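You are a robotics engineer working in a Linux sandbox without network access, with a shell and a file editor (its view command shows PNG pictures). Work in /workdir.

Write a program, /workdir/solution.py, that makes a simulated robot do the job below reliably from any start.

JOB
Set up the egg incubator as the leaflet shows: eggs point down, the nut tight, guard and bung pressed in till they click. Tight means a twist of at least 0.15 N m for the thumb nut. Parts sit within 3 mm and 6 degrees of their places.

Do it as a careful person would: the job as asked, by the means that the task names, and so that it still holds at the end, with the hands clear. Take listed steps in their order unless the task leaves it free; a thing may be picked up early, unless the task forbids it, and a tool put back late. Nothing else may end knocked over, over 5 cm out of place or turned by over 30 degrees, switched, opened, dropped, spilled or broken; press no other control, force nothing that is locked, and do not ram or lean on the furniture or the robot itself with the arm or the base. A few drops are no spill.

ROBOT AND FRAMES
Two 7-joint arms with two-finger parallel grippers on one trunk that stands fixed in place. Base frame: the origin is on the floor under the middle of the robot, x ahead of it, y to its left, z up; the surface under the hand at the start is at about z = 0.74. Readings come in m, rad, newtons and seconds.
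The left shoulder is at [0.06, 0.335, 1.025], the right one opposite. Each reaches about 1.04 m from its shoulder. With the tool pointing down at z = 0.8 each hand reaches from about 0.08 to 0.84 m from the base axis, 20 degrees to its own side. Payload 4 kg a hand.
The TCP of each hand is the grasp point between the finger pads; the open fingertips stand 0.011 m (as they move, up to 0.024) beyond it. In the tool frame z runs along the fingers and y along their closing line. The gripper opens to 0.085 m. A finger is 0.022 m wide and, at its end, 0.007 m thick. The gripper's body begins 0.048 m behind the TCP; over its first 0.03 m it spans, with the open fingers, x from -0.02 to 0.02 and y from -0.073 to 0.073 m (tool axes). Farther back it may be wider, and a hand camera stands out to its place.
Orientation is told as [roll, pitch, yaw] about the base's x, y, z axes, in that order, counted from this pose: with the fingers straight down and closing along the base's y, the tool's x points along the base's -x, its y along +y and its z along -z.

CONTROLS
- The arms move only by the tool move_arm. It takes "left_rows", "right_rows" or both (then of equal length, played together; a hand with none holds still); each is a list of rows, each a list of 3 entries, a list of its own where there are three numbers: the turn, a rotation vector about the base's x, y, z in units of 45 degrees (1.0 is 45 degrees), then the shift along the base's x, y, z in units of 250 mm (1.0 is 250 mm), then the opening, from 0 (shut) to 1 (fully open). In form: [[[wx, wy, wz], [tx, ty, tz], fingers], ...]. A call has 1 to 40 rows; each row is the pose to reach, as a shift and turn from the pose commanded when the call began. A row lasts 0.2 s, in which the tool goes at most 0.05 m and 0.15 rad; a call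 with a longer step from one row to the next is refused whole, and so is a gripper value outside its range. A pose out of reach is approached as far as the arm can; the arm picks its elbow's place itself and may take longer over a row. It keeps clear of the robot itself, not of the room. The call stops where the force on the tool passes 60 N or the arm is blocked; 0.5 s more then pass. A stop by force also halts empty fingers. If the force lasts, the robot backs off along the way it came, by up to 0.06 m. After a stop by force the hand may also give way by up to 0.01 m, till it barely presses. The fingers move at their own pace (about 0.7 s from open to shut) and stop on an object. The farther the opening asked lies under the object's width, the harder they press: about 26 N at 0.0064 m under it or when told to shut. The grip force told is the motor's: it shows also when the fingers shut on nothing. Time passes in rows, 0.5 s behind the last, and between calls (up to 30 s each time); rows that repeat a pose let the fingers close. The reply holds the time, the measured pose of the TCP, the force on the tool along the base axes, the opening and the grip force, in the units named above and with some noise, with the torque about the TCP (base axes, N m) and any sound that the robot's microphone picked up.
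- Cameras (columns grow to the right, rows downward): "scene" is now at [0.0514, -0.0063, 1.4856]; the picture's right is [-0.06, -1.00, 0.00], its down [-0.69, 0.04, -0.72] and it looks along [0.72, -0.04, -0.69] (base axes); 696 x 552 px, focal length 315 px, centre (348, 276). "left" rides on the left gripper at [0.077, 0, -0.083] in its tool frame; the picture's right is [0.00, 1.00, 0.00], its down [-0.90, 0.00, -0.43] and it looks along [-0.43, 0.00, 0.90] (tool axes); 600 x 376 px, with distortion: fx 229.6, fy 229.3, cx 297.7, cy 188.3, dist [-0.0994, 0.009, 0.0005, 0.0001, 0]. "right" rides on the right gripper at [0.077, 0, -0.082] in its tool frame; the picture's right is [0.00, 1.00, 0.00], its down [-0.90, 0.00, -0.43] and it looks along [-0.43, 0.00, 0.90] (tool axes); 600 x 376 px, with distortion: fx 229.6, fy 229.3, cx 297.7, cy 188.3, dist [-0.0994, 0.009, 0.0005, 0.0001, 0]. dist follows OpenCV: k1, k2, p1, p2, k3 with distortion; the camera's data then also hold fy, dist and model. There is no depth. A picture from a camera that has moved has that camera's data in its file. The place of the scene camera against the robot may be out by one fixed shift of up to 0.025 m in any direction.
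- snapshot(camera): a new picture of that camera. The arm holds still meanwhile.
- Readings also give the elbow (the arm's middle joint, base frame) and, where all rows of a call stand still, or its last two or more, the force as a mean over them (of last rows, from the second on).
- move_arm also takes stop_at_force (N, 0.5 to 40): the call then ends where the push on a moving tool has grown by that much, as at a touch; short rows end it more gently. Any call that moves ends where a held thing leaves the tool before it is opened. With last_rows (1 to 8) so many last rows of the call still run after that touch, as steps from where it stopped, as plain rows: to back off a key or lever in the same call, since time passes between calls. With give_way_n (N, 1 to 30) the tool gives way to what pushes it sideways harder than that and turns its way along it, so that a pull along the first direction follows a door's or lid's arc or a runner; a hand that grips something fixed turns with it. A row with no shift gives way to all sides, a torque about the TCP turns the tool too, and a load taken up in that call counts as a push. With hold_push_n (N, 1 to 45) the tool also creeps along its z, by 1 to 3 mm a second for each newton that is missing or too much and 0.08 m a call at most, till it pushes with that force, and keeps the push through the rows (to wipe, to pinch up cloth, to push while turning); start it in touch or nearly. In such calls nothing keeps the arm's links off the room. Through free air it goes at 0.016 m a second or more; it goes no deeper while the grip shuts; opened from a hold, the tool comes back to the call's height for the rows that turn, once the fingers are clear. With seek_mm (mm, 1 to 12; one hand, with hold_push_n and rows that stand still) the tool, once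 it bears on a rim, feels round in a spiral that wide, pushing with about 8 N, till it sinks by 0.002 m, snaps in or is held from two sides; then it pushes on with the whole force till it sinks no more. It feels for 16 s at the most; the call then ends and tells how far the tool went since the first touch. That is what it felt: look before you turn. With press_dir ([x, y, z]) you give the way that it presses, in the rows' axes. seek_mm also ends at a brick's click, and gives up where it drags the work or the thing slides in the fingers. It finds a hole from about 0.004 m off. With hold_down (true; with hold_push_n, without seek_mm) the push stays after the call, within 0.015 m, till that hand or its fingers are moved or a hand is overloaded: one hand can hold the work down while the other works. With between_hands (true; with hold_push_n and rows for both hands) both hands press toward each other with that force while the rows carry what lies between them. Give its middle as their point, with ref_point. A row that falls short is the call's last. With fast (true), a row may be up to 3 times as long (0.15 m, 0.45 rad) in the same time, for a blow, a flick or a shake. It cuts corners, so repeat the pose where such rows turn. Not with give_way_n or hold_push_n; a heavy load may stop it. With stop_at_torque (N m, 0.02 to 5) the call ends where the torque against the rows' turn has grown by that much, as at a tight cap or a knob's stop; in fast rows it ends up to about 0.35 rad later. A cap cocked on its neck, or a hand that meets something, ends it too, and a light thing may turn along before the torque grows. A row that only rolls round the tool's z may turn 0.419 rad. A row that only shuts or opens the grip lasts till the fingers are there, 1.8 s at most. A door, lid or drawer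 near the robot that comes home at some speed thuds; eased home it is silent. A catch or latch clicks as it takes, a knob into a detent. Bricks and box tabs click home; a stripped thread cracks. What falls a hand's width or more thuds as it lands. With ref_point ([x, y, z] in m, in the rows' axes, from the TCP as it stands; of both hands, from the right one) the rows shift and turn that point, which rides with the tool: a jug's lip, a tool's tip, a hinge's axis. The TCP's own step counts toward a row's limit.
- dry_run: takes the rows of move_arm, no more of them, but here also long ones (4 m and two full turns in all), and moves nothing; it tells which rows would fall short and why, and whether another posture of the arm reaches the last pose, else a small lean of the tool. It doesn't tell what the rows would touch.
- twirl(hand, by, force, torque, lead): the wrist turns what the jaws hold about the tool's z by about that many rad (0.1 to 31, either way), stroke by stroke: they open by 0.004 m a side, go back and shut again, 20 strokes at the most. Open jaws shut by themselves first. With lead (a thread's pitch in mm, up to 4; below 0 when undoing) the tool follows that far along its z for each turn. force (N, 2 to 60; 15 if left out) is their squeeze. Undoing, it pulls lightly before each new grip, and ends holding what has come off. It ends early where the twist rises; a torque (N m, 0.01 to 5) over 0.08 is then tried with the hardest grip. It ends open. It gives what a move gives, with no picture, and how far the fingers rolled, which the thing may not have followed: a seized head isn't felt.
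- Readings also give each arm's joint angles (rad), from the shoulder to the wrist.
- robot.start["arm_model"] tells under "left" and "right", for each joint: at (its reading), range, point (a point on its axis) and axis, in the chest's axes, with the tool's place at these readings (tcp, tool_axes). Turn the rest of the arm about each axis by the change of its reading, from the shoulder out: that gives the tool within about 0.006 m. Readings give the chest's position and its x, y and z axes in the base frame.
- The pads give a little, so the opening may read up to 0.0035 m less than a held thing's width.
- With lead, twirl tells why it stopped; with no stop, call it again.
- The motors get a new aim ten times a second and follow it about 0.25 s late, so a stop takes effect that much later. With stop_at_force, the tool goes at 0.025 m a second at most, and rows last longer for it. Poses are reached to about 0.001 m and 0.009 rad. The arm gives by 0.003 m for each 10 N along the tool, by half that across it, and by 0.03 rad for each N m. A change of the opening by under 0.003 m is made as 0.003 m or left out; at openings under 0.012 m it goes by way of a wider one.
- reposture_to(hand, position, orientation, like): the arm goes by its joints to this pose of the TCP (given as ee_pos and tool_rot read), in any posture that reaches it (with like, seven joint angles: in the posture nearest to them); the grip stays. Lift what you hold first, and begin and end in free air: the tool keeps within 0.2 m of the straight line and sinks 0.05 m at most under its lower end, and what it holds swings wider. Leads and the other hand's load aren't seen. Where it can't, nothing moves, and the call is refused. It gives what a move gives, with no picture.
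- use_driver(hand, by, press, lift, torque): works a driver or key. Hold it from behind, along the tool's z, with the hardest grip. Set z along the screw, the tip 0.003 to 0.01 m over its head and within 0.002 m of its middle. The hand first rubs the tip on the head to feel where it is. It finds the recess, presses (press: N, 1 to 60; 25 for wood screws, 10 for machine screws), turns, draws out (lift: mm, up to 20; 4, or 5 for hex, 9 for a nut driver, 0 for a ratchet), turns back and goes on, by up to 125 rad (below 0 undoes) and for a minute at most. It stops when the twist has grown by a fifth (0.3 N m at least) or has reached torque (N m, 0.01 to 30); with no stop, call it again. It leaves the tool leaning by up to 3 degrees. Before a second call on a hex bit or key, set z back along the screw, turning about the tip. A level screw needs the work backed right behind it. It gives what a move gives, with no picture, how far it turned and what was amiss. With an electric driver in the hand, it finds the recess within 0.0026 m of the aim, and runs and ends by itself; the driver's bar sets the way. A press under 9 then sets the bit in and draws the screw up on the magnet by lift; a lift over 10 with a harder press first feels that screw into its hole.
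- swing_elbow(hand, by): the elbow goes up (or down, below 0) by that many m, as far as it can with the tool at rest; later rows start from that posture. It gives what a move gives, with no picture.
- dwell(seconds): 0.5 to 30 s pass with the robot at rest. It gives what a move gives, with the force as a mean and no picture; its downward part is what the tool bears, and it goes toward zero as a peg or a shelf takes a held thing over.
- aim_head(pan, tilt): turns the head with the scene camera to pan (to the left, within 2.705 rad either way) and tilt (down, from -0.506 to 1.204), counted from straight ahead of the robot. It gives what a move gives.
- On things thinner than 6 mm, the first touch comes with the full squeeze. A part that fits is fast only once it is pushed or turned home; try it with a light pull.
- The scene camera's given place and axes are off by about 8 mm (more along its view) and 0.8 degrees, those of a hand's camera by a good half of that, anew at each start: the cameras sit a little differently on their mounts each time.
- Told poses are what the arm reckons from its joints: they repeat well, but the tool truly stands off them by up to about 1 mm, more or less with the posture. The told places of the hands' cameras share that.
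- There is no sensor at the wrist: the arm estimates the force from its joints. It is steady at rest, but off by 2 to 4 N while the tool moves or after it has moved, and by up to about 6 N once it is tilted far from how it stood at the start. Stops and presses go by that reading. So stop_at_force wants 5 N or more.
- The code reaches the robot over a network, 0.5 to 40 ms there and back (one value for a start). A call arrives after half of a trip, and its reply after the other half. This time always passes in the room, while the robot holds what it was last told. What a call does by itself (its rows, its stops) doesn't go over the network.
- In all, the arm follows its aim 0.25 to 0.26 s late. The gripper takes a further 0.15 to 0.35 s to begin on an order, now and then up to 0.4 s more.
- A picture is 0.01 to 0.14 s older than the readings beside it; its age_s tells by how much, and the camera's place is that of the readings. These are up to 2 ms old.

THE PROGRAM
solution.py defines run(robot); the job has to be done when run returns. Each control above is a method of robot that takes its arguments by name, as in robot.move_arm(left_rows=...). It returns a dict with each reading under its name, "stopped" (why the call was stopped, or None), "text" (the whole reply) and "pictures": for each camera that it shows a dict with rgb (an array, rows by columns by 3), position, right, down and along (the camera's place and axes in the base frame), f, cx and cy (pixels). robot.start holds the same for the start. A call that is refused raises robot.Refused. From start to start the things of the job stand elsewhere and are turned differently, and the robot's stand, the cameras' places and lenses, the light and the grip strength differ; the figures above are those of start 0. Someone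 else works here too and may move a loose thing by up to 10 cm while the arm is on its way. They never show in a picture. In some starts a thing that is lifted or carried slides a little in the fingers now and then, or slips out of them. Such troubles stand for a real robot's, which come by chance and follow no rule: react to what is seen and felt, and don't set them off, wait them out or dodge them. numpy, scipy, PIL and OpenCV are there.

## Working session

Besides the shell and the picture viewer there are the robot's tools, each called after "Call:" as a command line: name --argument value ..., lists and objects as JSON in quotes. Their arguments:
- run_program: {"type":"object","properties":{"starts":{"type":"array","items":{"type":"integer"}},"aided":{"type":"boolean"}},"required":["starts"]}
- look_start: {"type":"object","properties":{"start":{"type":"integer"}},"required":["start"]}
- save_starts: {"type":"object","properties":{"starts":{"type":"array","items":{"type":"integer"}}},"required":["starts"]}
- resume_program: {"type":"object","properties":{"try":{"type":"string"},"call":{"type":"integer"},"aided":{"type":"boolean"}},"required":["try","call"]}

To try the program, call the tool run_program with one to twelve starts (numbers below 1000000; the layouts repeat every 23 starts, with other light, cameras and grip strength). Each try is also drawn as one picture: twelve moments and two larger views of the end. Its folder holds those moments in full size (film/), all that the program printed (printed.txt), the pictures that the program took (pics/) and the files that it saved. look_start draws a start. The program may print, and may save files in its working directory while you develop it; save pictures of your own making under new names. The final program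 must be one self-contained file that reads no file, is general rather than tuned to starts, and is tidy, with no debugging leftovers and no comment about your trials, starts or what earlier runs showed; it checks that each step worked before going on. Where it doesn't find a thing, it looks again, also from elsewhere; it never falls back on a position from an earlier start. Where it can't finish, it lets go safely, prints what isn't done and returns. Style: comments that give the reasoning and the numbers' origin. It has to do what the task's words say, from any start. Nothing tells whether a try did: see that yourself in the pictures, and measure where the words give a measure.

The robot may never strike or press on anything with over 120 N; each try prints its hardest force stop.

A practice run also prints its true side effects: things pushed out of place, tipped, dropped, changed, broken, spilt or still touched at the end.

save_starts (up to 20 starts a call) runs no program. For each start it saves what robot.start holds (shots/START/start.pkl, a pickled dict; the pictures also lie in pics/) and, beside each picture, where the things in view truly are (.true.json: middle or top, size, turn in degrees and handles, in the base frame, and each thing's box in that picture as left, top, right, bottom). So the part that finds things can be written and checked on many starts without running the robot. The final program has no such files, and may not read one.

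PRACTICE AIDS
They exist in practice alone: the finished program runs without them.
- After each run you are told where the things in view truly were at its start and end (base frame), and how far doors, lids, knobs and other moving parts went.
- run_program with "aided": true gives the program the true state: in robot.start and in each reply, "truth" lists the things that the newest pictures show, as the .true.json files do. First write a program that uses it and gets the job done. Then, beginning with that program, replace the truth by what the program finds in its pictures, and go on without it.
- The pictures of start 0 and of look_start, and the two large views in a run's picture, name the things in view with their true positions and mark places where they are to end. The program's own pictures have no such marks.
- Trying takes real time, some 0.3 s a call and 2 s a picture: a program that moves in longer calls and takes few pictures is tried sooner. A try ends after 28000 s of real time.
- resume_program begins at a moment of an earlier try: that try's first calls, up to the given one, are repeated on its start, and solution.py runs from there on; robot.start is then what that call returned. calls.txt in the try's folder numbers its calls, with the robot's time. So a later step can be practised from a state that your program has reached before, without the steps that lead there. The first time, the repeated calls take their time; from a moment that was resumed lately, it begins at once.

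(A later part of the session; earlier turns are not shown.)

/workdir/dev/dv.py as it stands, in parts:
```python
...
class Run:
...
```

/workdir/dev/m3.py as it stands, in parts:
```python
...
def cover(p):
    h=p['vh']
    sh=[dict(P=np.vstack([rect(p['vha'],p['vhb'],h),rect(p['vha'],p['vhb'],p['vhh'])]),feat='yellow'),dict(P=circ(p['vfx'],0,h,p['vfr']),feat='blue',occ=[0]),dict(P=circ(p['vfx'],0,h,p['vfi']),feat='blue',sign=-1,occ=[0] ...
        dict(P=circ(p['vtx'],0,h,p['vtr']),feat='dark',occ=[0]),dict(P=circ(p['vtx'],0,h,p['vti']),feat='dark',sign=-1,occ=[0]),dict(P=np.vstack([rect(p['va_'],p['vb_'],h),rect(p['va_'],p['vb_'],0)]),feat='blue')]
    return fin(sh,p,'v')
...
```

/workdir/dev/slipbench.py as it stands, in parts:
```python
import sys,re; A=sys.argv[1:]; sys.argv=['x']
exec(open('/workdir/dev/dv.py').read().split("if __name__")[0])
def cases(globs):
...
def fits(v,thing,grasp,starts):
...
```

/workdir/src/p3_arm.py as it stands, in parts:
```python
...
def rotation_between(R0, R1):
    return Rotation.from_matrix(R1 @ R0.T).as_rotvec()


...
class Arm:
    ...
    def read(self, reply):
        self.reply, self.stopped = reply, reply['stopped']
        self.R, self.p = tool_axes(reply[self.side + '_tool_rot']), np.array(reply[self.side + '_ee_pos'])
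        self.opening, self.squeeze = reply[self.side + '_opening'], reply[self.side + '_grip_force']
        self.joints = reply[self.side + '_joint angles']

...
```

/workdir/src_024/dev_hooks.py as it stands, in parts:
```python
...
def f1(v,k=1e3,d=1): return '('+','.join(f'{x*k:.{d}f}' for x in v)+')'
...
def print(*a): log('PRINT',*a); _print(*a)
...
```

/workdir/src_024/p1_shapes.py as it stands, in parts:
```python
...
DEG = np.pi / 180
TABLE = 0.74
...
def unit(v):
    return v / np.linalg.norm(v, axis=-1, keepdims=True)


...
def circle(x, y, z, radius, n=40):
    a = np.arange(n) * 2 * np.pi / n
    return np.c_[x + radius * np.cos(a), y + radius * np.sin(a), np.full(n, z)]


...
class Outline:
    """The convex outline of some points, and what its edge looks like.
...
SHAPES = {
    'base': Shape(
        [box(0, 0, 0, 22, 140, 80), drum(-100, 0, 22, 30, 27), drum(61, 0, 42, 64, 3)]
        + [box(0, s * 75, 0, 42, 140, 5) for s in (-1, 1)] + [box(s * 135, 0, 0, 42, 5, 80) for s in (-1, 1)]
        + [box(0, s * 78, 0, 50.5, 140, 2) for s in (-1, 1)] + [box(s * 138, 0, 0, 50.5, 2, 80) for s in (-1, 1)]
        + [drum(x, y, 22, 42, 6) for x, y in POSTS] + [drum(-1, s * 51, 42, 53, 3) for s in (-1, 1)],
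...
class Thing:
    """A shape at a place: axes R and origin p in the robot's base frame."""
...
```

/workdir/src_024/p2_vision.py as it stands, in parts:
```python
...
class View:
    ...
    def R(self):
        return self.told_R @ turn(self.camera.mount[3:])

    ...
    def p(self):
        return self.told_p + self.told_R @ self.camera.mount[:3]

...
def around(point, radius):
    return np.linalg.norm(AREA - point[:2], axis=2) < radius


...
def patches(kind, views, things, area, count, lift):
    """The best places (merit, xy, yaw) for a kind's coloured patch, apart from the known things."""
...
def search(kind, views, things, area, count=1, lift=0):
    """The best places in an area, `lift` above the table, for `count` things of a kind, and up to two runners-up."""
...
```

View /workdir/pics/m1.png

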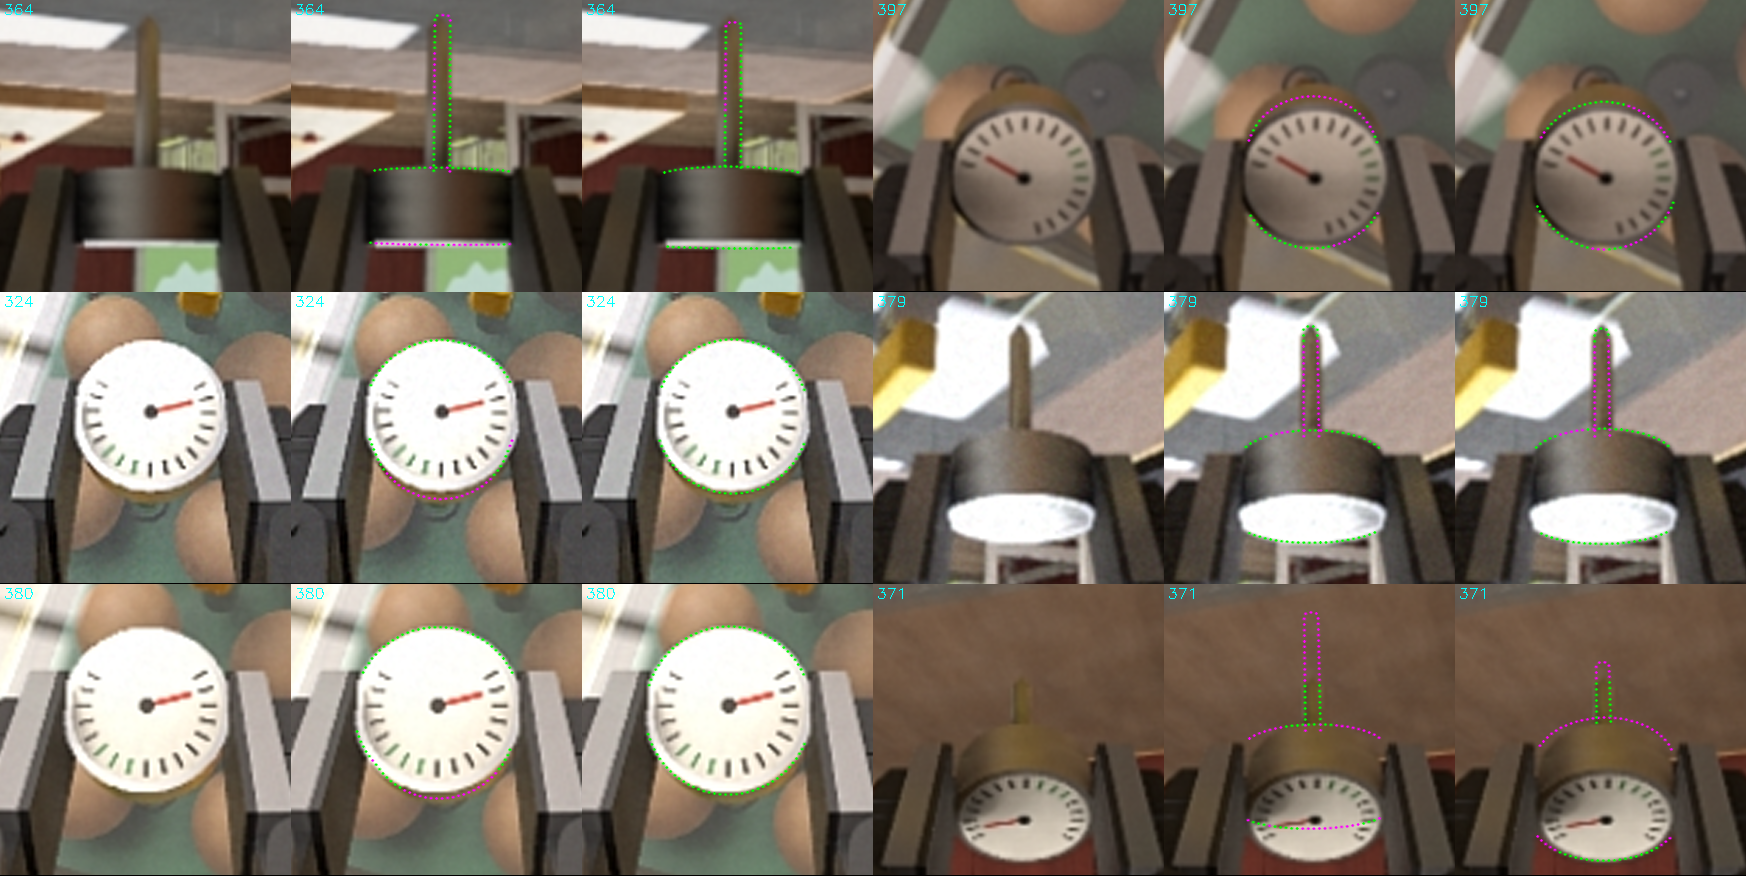

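```bash
cd /workdir && cat > /tmp/t6.py <<'E'
import sys; A0=sys.argv[1:]; sys.argv=['x']; __name__='m'
exec(open('/workdir/dev/slipbench.py').read())
S=SHAPES['thermometer']; S.outlines=list(S.outlines)+[Outline(circle(0,0,46.5,14.4),'any',gap=2)]
for name,v,t,g in cases(A0):
    if t.kind!='thermometer': continue
    sw=[0,8,-8,16,-16,24,-24,32,-32,40,-40,48,-48]
    o=fits(v,t,g,[(0,0),(5,0),(10,0)]+[(0,a) for a in sw[1:]]+[(4,a) for a in sw[1:]])
    k=max(range(3),key=lambda i:o[i].score-.05*i); j=max(range(3,len(o)),key=lambda i:o[i].score)
    rot=lambda x:(rotation_between(t.R,x.R)@v.tR/DEG)[1]
    face=np.arccos(unit(v.p-t.middle)@t.R[:,2])/DEG
    print(name,v.n,f'face {face:3.0f} base {o[k].score:.2f} rot {rot(o[k]):4.1f} {f1((o[k].middle-t.middle)@v.tR)} | swung {o[j].score:.2f} rot {rot(o[j]):5.1f} {f1((o[j].middle-t.middle)@v.tR)}','<<<' if o[j].score>o[k].score+.05 else '')
E
(python3 /tmp/t6.py '017*' '019*' '020*' '021*' > /tmp/a.txt & python3 /tmp/t6.py '024*' '027*' '028*' > /tmp/b.txt; wait); cat /tmp/a.txt /tmp/b.txt | sort -k4,4n | awk 'NR%3==0 || /<<</' | cut -c1-130
```

```text
024_start106 365 face  10 base 0.75 rot  1.3 (1.0,-0.1,-1.4) | swung 0.82 rot  15.4 (1.6,-0.0,-0.1) <<<
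019_start8 237 face  12 base 0.77 rot -3.8 (1.6,-0.1,-2.0) | swung 0.83 rot -15.7 (0.5,-0.0,-2.2) <<<
019_start8 235 face  13 base 0.75 rot -3.0 (-0.8,-0.1,2.5) | swung 0.82 rot   5.6 (-2.2,-0.1,4.3) <<<
028_start119 382 face  15 base 0.77 rot  5.1 (0.6,0.1,-1.4) | swung 0.84 rot   8.2 (0.5,0.1,-0.8) <<<
027_start113 326 face  16 base 0.74 rot  3.6 (1.2,0.1,-1.9) | swung 0.83 rot  23.7 (2.4,0.1,-0.5) <<<
017_start27 539 face  17 base 0.71 rot  4.3 (1.1,0.1,-2.0) | swung 0.81 rot  15.6 (1.2,0.1,-0.5) <<<
024_start109 397 face  25 base 0.54 rot -3.5 (0.3,-0.2,-0.0) | swung 0.77 rot   3.7 (2.2,0.1,-0.8) <<<
024_start109 403 face  25 base 0.70 rot -0.4 (0.9,0.2,1.0) | swung 0.76 rot   3.8 (2.3,0.0,-0.8) <<<
019_start8 220 face  46 base 0.85 rot  1.3 (0.6,-0.2,-0.6) | swung 0.83 rot   2.7 (0.1,-0.1,0.1) 
021_start105 329 face  68 base 0.84 rot  1.8 (0.6,-0.3,-1.6) | swung 0.83 rot   2.5 (0.2,-0.4,-1.1) 
017_start12 506 face  72 base 0.69 rot  0.4 (-0.1,-0.0,0.0) | swung 0.71 rot   1.4 (0.1,-0.0,-0.3) 
024_start110 338 face  73 base 0.72 rot -1.2 (-0.0,-0.0,0.2) | swung 0.71 rot  -1.8 (-0.1,-0.0,0.3) 
028_start122 371 face  73 base 0.39 rot  1.4 (0.8,-0.1,1.2) | swung 0.56 rot -49.4 (1.0,-0.0,1.0) <<<
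027_start114 379 face  74 base 0.68 rot -5.7 (1.0,-0.0,1.2) | swung 0.69 rot  -6.4 (0.9,-0.0,1.3) 
028_start122 373 face  74 base 0.40 rot  0.7 (0.1,0.0,0.1) | swung 0.57 rot -49.9 (0.3,0.1,-0.0) <<<
020_start104 364 face  75 base 0.66 rot -1.0 (0.1,0.1,0.2) | swung 0.64 rot  -1.6 (0.0,0.1,0.2) 
017_start30 565 face  80 base 0.66 rot  0.0 (-0.0,0.0,0.3) | swung 0.64 rot  -0.6 (-0.0,0.0,0.3) 
024_start111 359 face  80 base 0.69 rot -0.9 (0.0,0.0,0.3) | swung 0.68 rot  -1.6 (0.1,0.0,0.4) 
020_start101 441 face  81 base 0.67 rot -0.7 (0.1,0.0,0.3) | swung 0.66 rot  -1.3 (0.1,0.1,0.4) 
028_start122 485 face  81 base 0.84 rot -2.2 (0.0,0.2,0.1) | swung 0.84 rot  -2.6 (-0.1,0.2,0.2) 
019_start38 193 face  82 base 0.85 rot -2.7 (0.1,-0.2,0.3) | swung 0.85 rot  -3.1 (0.0,-0.2,0.4) 
021_start105 345 face  82 base 0.78 rot -0.1 (-0.0,-0.1,0.0) | swung 0.78 rot  -0.5 (-0.1,-0.1,0.1) 
024_start108 343 face  87 base 0.66 rot  0.2 (0.3,0.3,0.2) | swung 0.62 rot  -1.3 (0.3,0.3,0.2) 
020_start103 364 face  88 base 0.73 rot -0.7 (0.3,0.3,0.5) | swung 0.71 rot  -1.7 (0.3,0.3,0.5) 
027_start116 358 face  88 base 0.78 rot -0.8 (-0.1,0.3,0.2) | swung 0.76 rot  -1.6 (-0.2,0.3,0.2) 
020_start100 412 face  89 base 0.75 rot -1.3 (-0.2,-0.5,0.2) | swung 0.73 rot  -2.2 (-0.3,-0.5,0.2) 
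028_start118 351 face  89 base 0.67 rot  1.5 (0.2,0.1,0.1) | swung 0.69 rot  -3.3 (-0.7,0.2,-0.4) 
028_start123 371 face  89 base 0.74 rot -1.7 (-0.3,0.2,-0.1) | swung 0.73 rot  -3.0 (-0.4,0.2,-0.1) 
028_start120 420 face  90 base 0.62 rot  1.9 (0.3,0.1,0.5) | swung 0.65 rot  -3.5 (-0.7,0.4,-0.2) 
020_start102 323 face  91 base 0.66 rot  1.0 (0.3,0.0,0.3) | swung 0.67 rot  -4.4 (-0.6,-0.1,-0.4) 
020_start103 347 face 111 base 0.79 rot  2.8 (0.7,0.1,-1.1) | swung 0.81 rot   5.4 (-0.6,0.1,0.8) 
024_start111 343 face 119 base 0.90 rot  0.2 (-0.0,0.1,0.0) | swung 0.87 rot   3.3 (-0.9,0.1,1.3) 
024_start106 347 face 142 base 0.75 rot  0.6 (0.0,0.1,-0.1) | swung 0.76 rot   6.6 (-0.1,0.1,-0.0) 
024_start110 321 face 173 base 0.52 rot  0.5 (-0.2,0.0,-0.2) | swung 0.45 rot  -8.4 (0.6,0.0,0.2) 
```

```bash
cd /workdir && cat > /tmp/t7.py <<'E'
import sys; sys.argv=['x']; __name__='m'
exec(open('/workdir/dev/dv.py').read())
r=Run('028_start122'); true=Thing('thermometer',np.eye(3),[0,0,0])
tm=[t for t in r(460).things if t.kind=='thermometer'][0].middle; print('true middle',f1(tm))
for ns in ([384,386],[384,386,388],[448,450],[452,454],[456,458]):
    vs=[r(n) for n in ns]; things=[t for t in vs[-1].things if t.kind!='thermometer']; cover=[t for t in things if t.kind=='cover'][0]
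    lift=cover.p[2]+.068-TABLE
    for name,area in (('all',around(cover.middle,cover.shape.radius)),('near',around(np.array([.585,-.195]),.07))):
        seeds=patches('thermometer',vs,things,area,14,lift)
        print(ns,name,'seeds',[f'{m:.2f}@{np.linalg.norm(xy-tm[:2])*1e3:.0f}' for m,xy,_ in seeds])
        print('    found',[(round(t.score,2),round(t.seen,2),round(np.linalg.norm(t.middle-tm)*1e3)) for t in search('thermometer',vs,things,area,1,lift)])
E
python3 /tmp/t7.py
```

```text
true middle (583.8,-196.4,864.4)
[384, 386] all seeds ['0.56@139', '0.54@229', '0.48@92', '0.44@7', '0.40@69', '0.40@188', '0.39@54', '0.38@57', '0.37@85', '0.35@165', '0.35@201', '0.33@28', '0.32@209', '0.32@140']
    found [(np.float64(0.76), 0.93, 0), (np.float64(0.36), 0.17, 336), (np.float64(0.35), 0.94, 91)]
[384, 386] near seeds ['0.44@7', '0.40@69', '0.39@54', '0.38@57', '0.33@28', '0.31@67', '0.30@54', '0.29@49', '0.25@71', '0.20@64', '0.19@39', '0.18@29', '0.17@68', '0.17@48']
    found [(np.float64(0.76), 0.93, 0), (np.float64(0.36), 0.17, 336)]
[384, 386, 388] all seeds ['0.56@139', '0.48@92', '0.44@7', '0.42@188', '0.40@69', '0.39@253', '0.39@54', '0.38@57', '0.37@85', '0.35@165', '0.35@201', '0.33@28', '0.32@140', '0.31@67']
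    found [(np.float64(0.76), 0.93, 0), (np.float64(0.36), 0.17, 336), (np.float64(0.35), 0.66, 91)]
[384, 386, 388] near seeds ['0.44@7', '0.40@69', '0.39@54', '0.38@57', '0.33@28', '0.31@67', '0.30@54', '0.29@49', '0.25@71', '0.20@64', '0.19@39', '0.18@29', '0.17@68', '0.17@48']
    found [(np.float64(0.76), 0.93, 0), (np.float64(0.36), 0.17, 336)]
[448, 450] all seeds ['0.55@105', '0.54@111', '0.50@67', '0.48@51', '0.47@53', '0.47@69', '0.41@72', '0.40@124', '0.38@5', '0.38@153', '0.38@65', '0.36@215', '0.36@200', '0.35@224']
    found [(np.float64(0.47), 0.87, 75), (np.float64(0.43), 0.79, 57), (np.float64(0.43), 0.89, 111)]
[448, 450] near seeds ['0.50@67', '0.48@51', '0.47@53', '0.47@69', '0.40@69', '0.38@5', '0.38@65', '0.28@65', '0.27@41', '0.27@21', '0.20@31', '0.19@51', '0.18@58', '0.18@69']
    found [(np.float64(0.77), 0.91, 0), (np.float64(0.47), 0.87, 75), (np.float64(0.43), 0.79, 57)]
[452, 454] all seeds ['0.69@50', '0.56@74', '0.51@87', '0.51@70', '0.43@110', '0.42@139', '0.42@11', '0.36@77', '0.31@119', '0.30@43', '0.29@37', '0.28@120', '0.26@30', '0.24@53']
    found [(np.float64(0.85), 0.94, 0), (np.float64(0.46), 0.95, 75), (np.float64(0.45), 0.78, 116)]
[452, 454] near seeds ['0.69@50', '0.51@70', '0.42@11', '0.40@70', '0.30@43', '0.29@37', '0.26@30', '0.26@69', '0.24@53', '0.24@42', '0.23@65', '0.21@50', '0.19@36', '0.14@63']
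    found [(np.float64(0.85), 0.94, 0), (np.float64(0.46), 0.95, 75), (np.float64(0.41), 0.8, 37)]
[456, 458] all seeds ['0.56@59', '0.54@62', '0.52@111', '0.50@10', '0.43@220', '0.42@64', '0.40@75', '0.40@26', '0.39@132', '0.39@99', '0.33@47', '0.32@151', '0.30@144', '0.30@110']
    found [(np.float64(0.72), 0.9, 0), (np.float64(0.41), 0.94, 58), (np.float64(0.31), 0.77, 98)]
[456, 458] near seeds ['0.56@59', '0.54@62', '0.50@10', '0.42@64', '0.40@26', '0.35@71', '0.33@47', '0.28@34', '0.26@68', '0.24@55', '0.23@71', '0.21@28', '0.17@69', '0.17@32']
    found [(np.float64(0.72), 0.9, 0), (np.float64(0.41), 0.94, 58)]
```

```bash
cd /workdir && ls && cat build.sh && wc -l src/*.py && cp -r src src_028 && cat src/p4_job.py | sed -n 1,330p
```

```text
__pycache__
build.sh
dev
log.txt
pics
runs
shots
solution.py
src
src_013
src_014
src_017
src_019
src_024
start0
tab.py
#!/bin/bash
# build.sh [dev]  -> solution.py
cd /workdir
cat src/p1_shapes.py src/p2_vision.py src/p3_arm.py src/p4_job.py > solution.py
if [ "$1" = dev ]; then cat src/dev_hooks.py >> solution.py; fi
python3 -m py_compile solution.py && wc -l solution.py
   139 src/dev_hooks.py
   310 src/p1_shapes.py
   534 src/p2_vision.py
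   452 src/p3_arm.py
   606 src/p4_job.py
  2041 total


# ---------------------------------------------------------------------------------------------------------------
# The job
# ---------------------------------------------------------------------------------------------------------------

PARTS = {'plate': 1, 'cover': 1, 'stand': 1, 'pot': 1, 'guard': 1, 'nut': 1, 'bung': 1, 'egg': 6, 'block': 1,
         'thermometer': 1}

# For each part (mm): what holds it; where on that its foot ends; and three heights above that place: where it
# can first meet its holder, below which it is surely caught, and where it rests till it is pressed or turned home.
SEATS = {'pot': ('base', [(-100, 0, 22)], (8, 5.5, 0)),
         'guard': ('pot', [(0, 0, 30)], (6, 4.2, 2)),
         'plate': ('base', [(30, 0, 42)], (22, 6, 0)),
         'nut': ('base', [(61, 0, 48)], (16, 12, 7)),
         'egg': ('plate', [(x, y, -11.5) for x, y in EGG_HOLES], (10, 3, 0)),
         'cover': ('base', [(0, 0, 42)], (9, 5, 0)),
         'bung': ('cover', [(-100, 0, 62)], (9, 11, 7)),
         'thermometer': ('cover', [(95, 0, 35)], (33, 20, 0))}

# From 0.23 m up a picture spans some 0.5 by 0.3 m, so these spots cover the table within reach twice over.
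SURVEY = {'right': [(0.39, -0.45), (0.62, -0.55), (0.70, -0.33), (0.63, -0.12), (0.39, -0.13)],
          'left': [(0.41, 0.36), (0.68, 0.33), (0.63, 0.10), (0.39, 0.10)]}

TOPS = {'plate': 6, 'base': 22, 'stand': 30, 'cover': 68}       # mm: level faces that a dropped part may stay on

TIGHT = 0.22        # N m: the 0.15 asked for, and half as much again for the error of the wrist's estimate
THREAD_PITCH = 1    # mm, of an M6 stud
PUSH = 30           # N: the most that push fits take


class Seat(Thing):
    """A part's place in the incubator, which goes along with its holder."""

    def __init__(self, kind, holder, place, reluctance=0):
        super().__init__(kind, holder.R, holder.at(*place))
        self.holder, self.place, self.reluctance = holder, place, reluctance
        self.entry, self.caught, self.proud = np.array(SEATS[kind][2]) * MM

    def renewed(self):
        return Seat(self.kind, self.holder, self.place)

    def released(self):
        """Where the fingers let go. Leaning ones would touch the cover before the thermometer's head does,
        so its stem slides the last 8 mm by itself."""
        return Thing(self.kind, self.R, self.p + (8 * MM if self.kind == 'thermometer' else self.proud) * UP)

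    def holds(self, part, proud=0):
        """Whether the part is here, with a margin on the 3 mm and 6 degrees asked for."""
        off = part.middle - self.middle
        off[2] -= np.clip(off[2], 0, proud)
        angle = part.tilt if is_round(part.kind) else np.linalg.norm(rotation_between(self.R, part.R))
        slack = 2 if proud else 1       # a part that has yet to be pressed or turned home may sit askew
        return max(np.hypot(*off[:2]), abs(off[2])) < 2.2 * MM * slack and angle < 4 * DEG * slack


class Job:
    def __init__(self, robot):
        self.arms = [Arm(robot, side) for side in ('right', 'left')]
        self.things = []        # all that is known to be on the table or in the incubator, but not what is held
        self.built = []         # the base and the parts that are in place
        self.area = REACH       # where things are looked for
        self.task, self.busy, self.spot = None, self.arms[0], None      # the kind worked on, by which arm, and where
        self.failed = []        # tool poses with which a part could not be taken or brought in
        self.twists = itertools.cycle((20, 145, -60, 90))       # each new search looks from another side

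    # ---- Finding things

    def go(self, arm, R, p):
        for other in self.arms:
            if other is not arm:
                other.park(self.things)
        arm.check_load()
        arm.travel(R, p, self.things)

    def view_from(self, arm, xy, height, twist):
        """A picture from above xy, or from as near as the arm gets; twist 0 has the camera on the far side."""
        away = np.asarray(xy)[:2] - arm.shoulder[:2]
        R = tool_axes([0, 0, np.arctan2(away[1], away[0]) + np.pi - arm.outward * twist * DEG])
        if not arm.load:
            arm.asked = FULL_OPENING
        points = arm.points()
        for back, up in sorted(itertools.product(np.arange(0, 0.7, 0.01), np.arange(0, 0.13, 0.02)), key=sum):
            distance = max(np.linalg.norm(away) - back, 0.35)
            p = np.r_[arm.shoulder[:2] + distance * unit(away), TABLE + height + up]
            if arm.posture(R, p)[0] < 0.712 and crowding(R[None], p[None], points, self.things) < 0.2:
                break
        self.go(arm, R, p)
        return arm.look()

    def views_of(self, point, height):
        """Two pictures of a point from different sides; of a thing that is hard to see, from new sides each time."""
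        arm, twist = self.nearer_arm(point), next(self.twists)
        return [self.view_from(arm, point, height, side) for side in (twist, twist - 120 * np.sign(twist))]

    def nearer_arm(self, point):
        return min(self.arms, key=lambda arm: np.linalg.norm(point - arm.shoulder) + 0.1 * arm.parked - bool(arm.load))

    def sweep(self, arm, twist):
        return [self.view_from(arm, xy, 0.23, twist) for xy in SURVEY[arm.side]]

    def calibrate(self, arm):
        """Sweeps the table and learns how the camera really sits, from close pictures of the base from three sides."""
        for twist in (145, 90, 30):
            views = self.sweep(arm, twist)
            learn_table_colour(views)
            self.things = self.things or find_leaflet(views)
            for base in search('base', views, [], self.area)[:1]:
                close = [self.view_from(arm, base.p, 0.13, side) for side in (140, 50, -40)]
                if fit(base, close + best_views(views, base.middle, 2), reaches=(14, 10, 6, 4, 2.5, 1.5),
                       calibrate=True) > 0.65:
                    arm.camera.calibrated = True
                    return base, views + close
                arm.camera.mount = np.zeros(6)
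        raise Trouble('the base is nowhere to be seen')

    def missing(self):
        known = [thing.kind for thing in self.things + [arm.load for arm in self.arms if arm.load]]
        return {kind: count - known.count(kind) for kind, count in PARTS.items() if known.count(kind) < count}

    def parts_missing(self):
        return any(kind in SEATS for kind in self.missing())

    def unbuilt(self, kind):
        return [thing for thing in self.things if thing.kind == kind and thing not in self.built]

    def search_missing(self, views, area=True, kinds=PARTS, lift=0):
        """Takes note of what the views show for sure, and looks closer at what they only hint at."""
        hints, area = [], self.area & area
        for kind, count in self.missing().items():
            if kind not in kinds:
                continue
            found = self.search_seats(kind, views) + search(kind, views, self.things, area, count, lift)
            if kind == self.task and not is_round(kind) and not any(t.score > 0.65 for t in found):
                found = sorted(found + search_leaning(kind, views, self.things, area), key=lambda t: -t.score)
            # How a thing lies, if it doesn't stand upright, shows only from close by.
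            self.things += [t for t in found if sure(t, FROM_AFAR * (kind in SEATS)) and t.tilt < 0.5][:count]
            hints += [t for t in found if kind in SEATS and t not in self.things and enough(t, -0.12)]
        for hint in hints:
            if hint.kind in self.missing():
                self.look_closer(hint, views, lift)

    def search_seats(self, kind, views):
        """A part that has been lost from sight may be in its seat after all."""
        parts = [Thing(kind, seat.R, seat.p + seat.proud * UP) for seat in self.free_seats(kind)
                 if kind == self.task and all(part.distance(seat.middle) > 0 for part in self.unbuilt(kind))]
        for part in parts:
            fit_either_end(part, best_views(views, part.middle), self.things, (4, 2.5, 1.5), loose(2, 2, 2))
        return [part for part in parts if enough(part, FROM_NEAR)]

    def look_closer(self, hint, views, lift):
        views = self.views_of(hint.middle, hint.middle[2] - TABLE + 0.1) + best_views(views, hint.middle, 1)
        area = self.area & around(hint.middle, hint.shape.radius + 0.02)
        found = self.search_seats(hint.kind, views) + search(hint.kind, views, self.things, area, 1, lift)
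        # A thing that has fallen may lean on another, but that has to fit clearly better.
        leaning = [fit_leaning(thing, views, self.things) for thing in found[:1] + [hint]]
        best = max(found[:1] + leaning, key=lambda thing: thing.score - 0.12 * (thing in leaning))
        if sure(best, FROM_NEAR):
            self.things.append(best)

    def survey(self):
        views = []
        for arm in self.arms:
            base, seen = self.calibrate(arm)
            views += seen
        self.built, self.things, self.area = [base], [base] + find_leaflet(views), REACH & find_table(views)
        self.search_missing(views)
        self.search_table(views)

    def search_table(self, views):
        twist = next(self.twists)
        for arm in sorted(self.arms, key=lambda arm: arm.parked):
            if self.parts_missing():
                views = views + self.sweep(arm, twist)
                self.search_missing(views)

    def search_tops(self, point):
        """If the part in work isn't on the table, it may have fallen onto something near the point."""
        for thing in [t for t in self.things if t.kind in TOPS and np.linalg.norm(t.middle - point) < 0.3]:
            if self.task in self.missing() and is_round(self.task):
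                lift = thing.p[2] + TOPS[thing.kind] * MM - TABLE
                views = self.views_of(thing.middle, lift + 0.14)
                self.search_missing(views, around(thing.middle, thing.shape.radius), [self.task], lift)

    def refitted(self, thing, views, freedom=None):
        """The thing as these views show it, or None if it isn't within a few millimetres of where it was."""
        others, poses = [t for t in self.things if t is not thing], [thing.copy() for _ in range(3)]
        rate(poses[0], views, others)
        if poses[0].seen < 0.1:
            return poses[0]        # nothing speaks against it
        # A wide search finds it farther off, a narrow one isn't led astray by other edges.
        fit(poses[1], views, others, (6, 4, 2.5, 1.5), freedom)
        fit(poses[2], views, others, (2.5, 1.5, 1.5), freedom)
        best = max(poses[1:], key=lambda pose: pose.evidence)
        return best if enough(best) and np.linalg.norm(best.middle - thing.middle) < 6 * MM else None

    def still_there(self, thing, views, freedom=None):
        """Tells whether the views show the thing where it was, and if so takes its exact place from them."""
        pose = self.refitted(thing, views, freedom)
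        if pose:
            thing.R, thing.p, thing.score = pose.R, pose.p, pose.score
        return pose is not None

    def look_around(self, point):
        """After a surprise: checks what lies round a point, forgets what has gone, and looks for what is missing."""
        arm, views = self.nearer_arm(point), []
        for twist in (110, 0, -110):
            views.append(self.view_from(arm, point, 0.2, twist))
            if len(views) < 2:
                continue
            if not is_round(self.task):     # a fallen plate or cover hides things that haven't moved
                self.search_missing(views, around(point, 0.33), [self.task])
            for thing in [t for t in self.things if t.shape.outlines and t not in self.built]:
                rate(thing, views, self.things)
                if thing.seen > 0.25 and np.linalg.norm(thing.middle - point) < 0.25 \
                        and not self.still_there(thing, best_views(views, thing.middle)):
                    self.things.remove(thing)
            self.follow_incubator(views)
            self.search_missing(views, around(point, 0.33))
            if not self.parts_missing():
                return
        self.search_tops(point)
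        self.search_table(views)

    def follow_incubator(self, views):
        """If the incubator has been moved, all that is built into it has gone along."""
        outer = next((part for part in self.built if part.kind == 'cover'), self.built[0])
        if self.still_there(outer, views):
            return
        local = {part: part.seen_from(outer.R, outer.p) for part in self.built}
        for found in search(outer.kind, views, [], around(outer.p, 0.13), lift=outer.p[2] - TABLE):
            # What tells its ends apart may be hidden by now, but it has been slid, not turned end for end.
            found.shift(np.zeros(3), UP * np.pi * (abs(wrap(found.yaw - outer.yaw)) > np.pi / 2))
            moved = {part: local[part].moved(found.R, found.p) for part in self.built}
            fit(found, views, [moved[part] for part in self.built if part is not outer], (6, 4, 2.5, 1.5))
            if enough(found, FROM_AFAR):
                for part in self.built:
                    part.R, part.p = found.R @ local[part].R, found.p + found.R @ local[part].p
                return

    # ---- Taking, carrying and setting down

    def take(self, plan):
        arm, part = plan.arm, plan.thing
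        arm.asked = plan.width + plan.room
        R, p = plan.tool()
        self.failed.append((R, p))      # till it has worked
        self.go(arm, R, p + HOVER * UP)
        views = [arm.look()]
        if not self.still_there(part, views):
            self.things.remove(part)
            raise Moved(f'the {part.kind} is not where it was')
        R, p = plan.tool()
        arm.descend(R, p, [0.8 * HOVER, 0.65 * HOVER])
        if not arm.move(R, p, 5 * MM, stop_at_force=10):
            raise Trouble(f'the fingers met something on their way to the {part.kind}')
        # The second picture shows the part still between the fingers, and with the first it gives its height too.
        views.append(arm.look())
        if not self.refitted(part, views[1:], on_table(part) + loose(0, 1.5, 2)):
            self.things.remove(part)
            raise Moved(f'the {part.kind} is not between the fingers')
        self.still_there(part, views, on_table(part) + loose(0, 1, 0))
        arm.width, arm.grasp, arm.origin, arm.dropped = plan.width, plan.centre, part, False
        limit = np.array([[1 * MM], [1.2 * DEG]])       # more comes from a shadow on the table, and won't last
        arm.illusion = np.clip(self.apparent_slip(arm, part, views[1]), -limit, limit)
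        R, p = plan.tool()
        if np.linalg.norm(p - arm.p) > 1.2 * MM:
            arm.move(R, p)
        # Asking 3.5 mm less than an egg's width is the lightest grip there is; 6.5 mm less gives the full force.
        arm.set_opening(plan.width - (3.5 if part.kind == 'egg' else 6.5) * MM)
        arm.load = part.seen_from(arm.R, arm.p)
        arm.load.p[1] -= (arm.load.p + arm.load.R @ arm.grasp)[1]       # the fingers have centred it
        self.things.remove(part)
        if arm.lost_load() or arm.opening > plan.width + 3.5 * MM:
            raise Trouble(f'the fingers did not close on the {part.kind}')
        self.failed.pop()
        arm.rise()

    def apparent_slip(self, arm, thing, view):
        """The shift and turn (tool axes) by which a thing between the fingers fits one picture best."""
        # Its weight draws it down between the pads and swings it about them. An egg can also roll sideways,
        # and the plate can roll on its post.
        across, down = arm.R[:, 1], unit(np.cross(arm.R[:, 1], np.cross(arm.R[:, 1], UP)))
        shifts = np.c_[down * 4 * MM, np.cross(across, down) * 0.5 * MM, across * 0.2 * MM]
        turns = np.c_[np.cross(across, down) * (1.5 if thing.kind == 'egg' else 0.3), across * 1.5,
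                      thing.R[:, 2] * (2.3 if thing.kind == 'plate' else 0.3)] * DEG
        lever = thing.middle - (thing.p + thing.R @ arm.grasp)
        freedom = np.block([[shifts, np.cross(turns.T, lever).T], [np.zeros((3, 3)), turns]])
        others, held, poses = [t for t in self.things if t is not thing], view.held, []
        view.held = None
        for slid in (0, 5 * MM, 10 * MM):
            poses.append(thing.copy())
            poses[-1].shift(slid * down)
            if fit(poses[-1], [view], others, (6, 4, 2.5, 1.5), freedom) > 0.75:
                break
        view.held = held
        best = max(poses, key=lambda t: t.score - 0.05 * poses.index(t))
        return np.array([best.middle - thing.middle, rotation_between(thing.R, best.R)]) @ arm.R

    def look_at_load(self, arm):
        """Takes a picture, and measures in it whether the load has slid or turned between the fingers.

        One picture tells depth and tilt badly, but it errs alike each time: its error at the grasp is taken off.
        """
        arm.check_load()
        view = arm.look()
        slipped = arm.load.copy()
        slipped.shift(*self.apparent_slip(arm, view.held, view) - arm.illusion)
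        # Light and background alone move an edge by up to half a pixel.
        if outline_shift(view, view.held, slipped.moved(arm.R, arm.p)) > 0.8:
            arm.load = slipped
            view.held = arm.held
        return view

    def spun_for(self, arm, goal):
        """The turn about its own axis with which the load goes most easily into the goal's pose, and that cost."""
        spins = turn(np.outer(SPINS if is_round(goal.kind) else [0], UP))
        R = goal.R @ spins @ arm.load.R.T
        cost = arm.effort(R, goal.p - R @ arm.load.p, open_hand(arm.width, ROOM[1]), self.things)
        return spins[np.argmin(cost)], cost.min()

    def tool_for(self, arm, goal, spin, above=0):
        R = goal.R @ spin @ arm.load.R.T
        return R, goal.p + above * UP - R @ arm.load.p

    def let_go(self, arm):
        """Opens the fingers just enough to free the load, and returns it as a thing on the table."""
        part, arm.load = arm.held, None
        arm.set_opening(arm.width + ROOM[1])
        self.things.append(part)
```

```bash
cd /workdir && sed -n 330,610p src/p4_job.py
```

```text
        self.things.append(part)
        return part

    def rest(self, arm, place):
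        """Puts the load down on the table, for a fresh grip."""
        spin, _ = self.spun_for(arm, place)
        self.go(arm, *self.tool_for(arm, place, spin, HOVER))
        self.look_at_load(arm)
        if not arm.move(*self.tool_for(arm, place, spin, 6 * MM), 4 * MM, stop_at_force=7) \
                and arm.held.p[2] > place.p[2] + 10 * MM:
            raise Trouble(f'something is in the way of putting the {place.kind} down')
        arm.move(*self.tool_for(arm, place, spin, -1 * MM), 1 * MM, stop_at_force=5)
        part = self.let_go(arm)
        part.R, part.p = place.R, place.p
        arm.rise()

    def set_aside(self, arm):
        """Puts the load down wherever it can rest."""
        places = resting_places(arm.held, self.things, arm.p)
        if all(thing.distance(np.r_[arm.origin.middle[:2], TABLE]) > 20 * MM for thing in self.things):
            places.append(arm.origin)
        self.rest(arm, min(places, key=lambda place: self.spun_for(arm, place)[1] - 5 * (place is arm.origin)))

    def measure_holder(self, seat, views):
        """Each posture of the arm has its own error of about 1 mm, so the holder is measured from this one."""
        holder = seat.holder
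        if not self.still_there(holder, views, loose(0.7, 0.3, 0, 0 if is_round(holder.kind) else 0.25)):
            raise Moved(f'the {holder.kind} is not where it was')
        return seat.renewed()

    def insert(self, arm, seat):
        """Lowers the load into its seat, lets go, and measures how it sits."""
        spin, cost = self.spun_for(arm, seat.released())
        if not np.isfinite(cost):
            raise Trouble(f'the {seat.kind} cannot be brought in with this grip')
        self.spot = seat.middle
        self.go(arm, *self.tool_for(arm, seat, spin, HOVER))
        views = [self.look_at_load(arm)]
        seat = self.measure_holder(seat, views)
        # If the part lands on a rim, it is lifted and tried a little aside, in widening rings; nothing is dragged.
        stride = (2.2 if seat.kind == 'thermometer' else 0.9) * MM
        asides = np.vstack([np.zeros((2, 3)), circle(0, 0, 0, stride, 6), circle(0, 0, 0, 2 * stride, 10)])
        for k, aside in enumerate(asides):
            if not arm.move(*self.tool_for(arm, seat, spin, seat.entry + 14 * MM), 5 * MM, stop_at_force=12) and k == 0:
                raise Trouble(f'something is in the way of the {seat.kind}')
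            if k < 2:
                view = self.look_at_load(arm)
                if seat.kind != 'cover':        # whose own edges now lie too close to the base's
                    views.append(view)
                    seat = self.measure_holder(seat, views)
            R, p = self.tool_for(arm, seat, spin)
            arm.descend(R, p + aside, seat.entry + np.array([10, 6.5, 3]) * MM)
            if self.lower(arm, R, p + aside, seat):
                break
        else:
            raise Trouble(f'the {seat.kind} does not go in')
        part = self.let_go(arm)
        part.R, part.p = seat.R, seat.p + seat.proud * UP
        if seat.kind == 'thermometer':      # for which the tool may lean too far to see the cover well
            arm.rise()
            return self.inspect(part, seat, self.views_of(seat.middle, 0.17))
        views = [arm.look()]
        arm.rise()
        self.inspect(part, seat, views + [arm.look()])

    def lower(self, arm, R, p, seat):
        """Goes down till the load is in or bears on something; tells whether it is in."""
        arm.check_load()
        # A stop takes 0.25 s and the arm's stiffness is 3.3 N/mm at most, so rows of 1 and 2 mm add 4 and 8 N to it.
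        gentle = seat.kind in ('egg', 'thermometer')
        end = p + seat.released().p - seat.p - (1 if gentle else 3) * MM * UP
        arm.move(R, end, (1 if gentle else 2) * MM, stop_at_force=5 if gentle else 7)
        return arm.p[2] - p[2] < seat.caught

    def inspect(self, part, seat, views):
        """Measures a part that has been set in; the holder is measured in the same pictures, so errors cancel."""
        if part.kind not in ('guard', 'cover'):     # which hide their holders
            self.measure_holder(seat, views)
        spin = 0 if is_round(part.kind) else 2
        fit_either_end(part, views, self.things, (6, 4, 2.5, 1.5), loose(3, 2, 5 if part.kind == 'egg' else 1, spin))
        if part.kind == 'egg' and (part.tilt > 2.5 * DEG or part.score < 0.75):
            # From one side only, a tilt toward the camera is underrated.
            views = views + self.views_of(seat.middle, 0.16)
            self.measure_holder(seat, views)
            fit_either_end(part, views, self.things, (8, 6, 4, 2.5, 1.5), loose(3, 2, 12))
        if not enough(part):
            self.things.remove(part)
            raise Trouble(f'the {part.kind} is not to be seen in its place')

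    def free_seats(self, kind):
        holder, places, _ = SEATS.get(kind, (None, [], None))
        # The middle holes of the plate come first, while there is room for the fingers beside them.
        seats = [Seat(kind, thing, place, 3 * (place[0] != 0 and kind == 'egg'))
                 for thing in self.built if thing.kind == holder for place in places]
        return [seat for seat in seats if not any(t.kind == kind and t.distance(seat.middle) < 0 for t in self.built)]

    def seated(self, kind):
        """A part of this kind that has been set in well but isn't counted as built yet, with its seat."""
        return next(((part, seat) for part in self.unbuilt(kind) for seat in self.free_seats(kind)
                     if seat.holds(part, seat.proud)), None)

    def bring(self, kind):
        """Makes one move toward a seat."""
        seats = self.free_seats(kind)
        for arm in self.arms:
            if arm.load:
                return self.insert(arm, min(seats, key=lambda seat: self.spun_for(arm, seat.released())[1]))
        if not self.unbuilt(kind):
            self.spot = self.built[0].middle
            raise Trouble(f'the {kind} was not found')
        # A part that sits badly in a seat is put right before another is brought.
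        inside = [part for part in self.unbuilt(kind) if any(part.distance(seat.middle) < 0 for seat in seats)]
        parts = inside or self.unbuilt(kind)
        plan = plan_move(self.arms, parts, seats, self.things, self.failed)
        if not plan:
            self.spot = parts[0].middle
            if inside or not is_round(kind):
                raise Trouble(f'neither hand can take the {kind} where it is')
            return self.draw_out(parts[0])
        self.busy, self.spot = plan.arm, plan.thing.middle
        self.take(plan)
        if not isinstance(plan.goal, Seat):
            self.rest(plan.arm, plan.goal)
        elif inside and kind in ('guard', 'bung'):
            # A push fit may have cocked. Pictures tell that badly, but the table sets it level again.
            self.set_aside(plan.arm)
        else:
            self.insert(plan.arm, plan.goal)

    def install(self, kind, fasten=None):
        """Works on one part of this kind till it is seen in its seat and, if it has to be fastened, is fast."""
        self.task, trouble = kind, None
        for arm in self.arms:
            arm.clicked = False
        for _ in range(12):
            try:
                if trouble:
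                    self.recover(trouble)
                    trouble = None
                if not self.seated(kind):
                    self.bring(kind)
                part, seat = self.seated(kind) or (None, None)
                if part and (not fasten or fasten(part, seat)):
                    part.R = seat.R if is_round(kind) else turn(UP * part.yaw)
                    return self.built.append(part)
            except Trouble as new:
                print(f'Setback: {new}.')
                trouble = new
        raise trouble or Trouble(f'the {kind} is not right')

    def recover(self, trouble):
        """Frees the hand, and takes stock of what lies round the place where things went wrong."""
        arm = self.busy
        if arm.load:
            self.spot = arm.held.middle
            if arm.lost_load() or arm.opening > arm.width + 3.5 * MM:
                arm.load = None
                arm.set_opening(max(arm.opening, arm.width) + ROOM[1])
        arm.rise(np.clip(TABLE + 0.16 - arm.p[2], 0, HOVER))
        # If only its seat has moved the load is kept, unless it is the cover, which spoils the view.
        if arm.load and (arm.load.kind == 'cover' or not isinstance(trouble, Moved)):
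            self.set_aside(arm)
            if not isinstance(trouble, Moved):      # the same grip would end the same way
                self.failed.append((arm.R, arm.p - HOVER * UP))
        if self.spot is not None:
            self.look_around(self.spot)

    # ---- Pressing and turning

    def stand_over(self, part, point, opening, pitches):
        """The best arm and tool pose that has the middle of the fingertips at a point of the part."""
        R = tool_axes([[0, pitch * DEG, spin] for pitch in pitches for spin in SPINS])
        # Leaning fingers touch with the lower edge of their 22 mm wide ends.
        p = point - R[..., 2] * finger_reach(opening) + R[..., 0] * 11 * MM * np.sign(R[:, 2:, 0].round(2))
        others = [thing for thing in self.things if thing is not part]
        cost = np.array([arm.effort(R, p, hand_points(opening), others) + 0.3 * arm.parked
                         + 10 * (1 + R[:, 2, 2]) for arm in self.arms])
        k, best = np.unravel_index(np.argmin(cost), cost.shape)
        if not np.isfinite(cost[k, best]):
            raise Trouble(f'neither hand reaches the {part.kind}')
        return self.arms[k], R[best], p[best] - part.p

    def come_over(self, part, point, opening, pitches=(0, 8, -8, 16, -16, 24, -24)):
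        """Brings a hand to hover over a point of a part; returns it with the pose to go down to."""
        arm, R, offset = self.stand_over(part, point, opening, pitches)
        self.busy, self.spot = arm, part.middle
        arm.asked = opening + ROOM[0]
        self.go(arm, R, part.p + offset + HOVER * UP)
        if not self.still_there(part, [arm.look()], loose(3, 0, 0)):
            raise Moved(f'the {part.kind} is not where it was')
        return arm, R, part.p + offset

    def draw_out(self, part):
        """Where no finger fits beside a part, the fingertips bear lightly on its top and draw it into the open."""
        points, ways = part.points, circle(0, 0, 0, 1, 24)
        ahead = points + ways[:, None, None] * np.array([5, 15, 30])[:, None, None] * MM
        room = np.min([thing.gap(ahead).min(2) for thing in self.things if thing is not part], 0).sum(1)
        way = ways[np.argmax(room + 8 * MM * ways @ unit(np.array([0.5, 0, TABLE]) - part.p))]
        top = points[points[:, 2] > points[:, 2].max() - 0.5 * MM].mean(0)
        arm, R, p = self.come_over(part, top, 0)
        arm.set_opening(0)
        arm.descend(R, p, [10 * MM, 4 * MM])
        arm.move(R, p - 6 * MM * UP, 1 * MM, stop_at_force=5)
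        # A part that rolls goes half as far as the fingers, and so stays under their 22 mm wide ends.
        arm.move(R, arm.p + 30 * MM * way, 2 * MM, hold_push_n=6)
        arm.rise()
        self.things.remove(part)
        self.look_around(part.middle)

    def press_home(self, part, seat):
        """Presses on a push fit with shut fingers; tells whether it has clicked. If not, it is taken out again."""
        part.p[2] = seat.p[2] + seat.proud
        arm, R, p = self.come_over(part, part.at(0, 0, part.shape.high[2] / MM), 0)
        arm.set_opening(0)
        arm.descend(R, p, [10 * MM, 4 * MM])
        arm.press(R, p, seat.proud, PUSH)
        arm.rise()
        if any(arm.clicked for arm in self.arms):
            part.p = seat.p
            return True
        self.bring(part.kind)
        return False

    def tighten(self, nut, seat):
        """Runs the nut down its stud; tells whether it took the torque and is seen to be down on the plate."""
        (_, _, height), width, depth = GRIPS['nut'][0]
        arm, R, p = self.come_over(nut, nut.at(0, 0, height - depth), width * MM, [0])
        arm.descend(R, p, [30 * MM, 20 * MM])
        if not arm.move(R, p, 4 * MM, stop_at_force=10):
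            raise Trouble('the fingers met something on their way to the nut')
        # The nut has some 7 turns to go; a call of 12 rad takes five strokes.
        for _ in range(6):
            arm.call('twirl', hand=arm.side, by=12, lead=THREAD_PITCH, torque=TIGHT)
            if arm.stopped:
                break
        tight = 'torque asked for' in (arm.stopped or '')
        nut.p = seat.p + (not tight) * seat.proud / 2 * UP
        arm.asked = arm.opening
        arm.rise()
        self.inspect(nut, seat, [arm.look()])
        return tight and seat.renewed().holds(nut)

    def finish(self):
        """Leaves the hands empty and clear of the work."""
        for arm in self.arms:
            try:
                if arm.load and not arm.lost_load():
                    self.set_aside(arm)
                arm.load = None
                arm.park(self.things)
            except Trouble as trouble:
                print(f'Could not tidy up: {trouble}.')

    def steps(self):
        return [('finding the parts', self.survey),
                ('the pot', lambda: self.install('pot')),
                ('the guard', lambda: self.install('guard', self.press_home)),
                ('the egg plate', lambda: self.install('plate')),
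                ('the thumb nut', lambda: self.install('nut', self.tighten)),
                *[(f'egg {n}', lambda: self.install('egg')) for n in range(1, 7)],
                ('the cover', lambda: self.install('cover')),
                ('the bung', lambda: self.install('bung', self.press_home)),
                ('the thermometer', lambda: self.install('thermometer'))]


def run(robot):
    job = Job(robot)
    steps = job.steps()
    for k, (_, step) in enumerate(steps):
        try:
            step()
        except Trouble as trouble:
            print(f'Stopped: {trouble}. Not done: {", ".join(name for name, _ in steps[k:])}.')
            break
    else:
        print('The incubator is set up.')
    job.finish()
```

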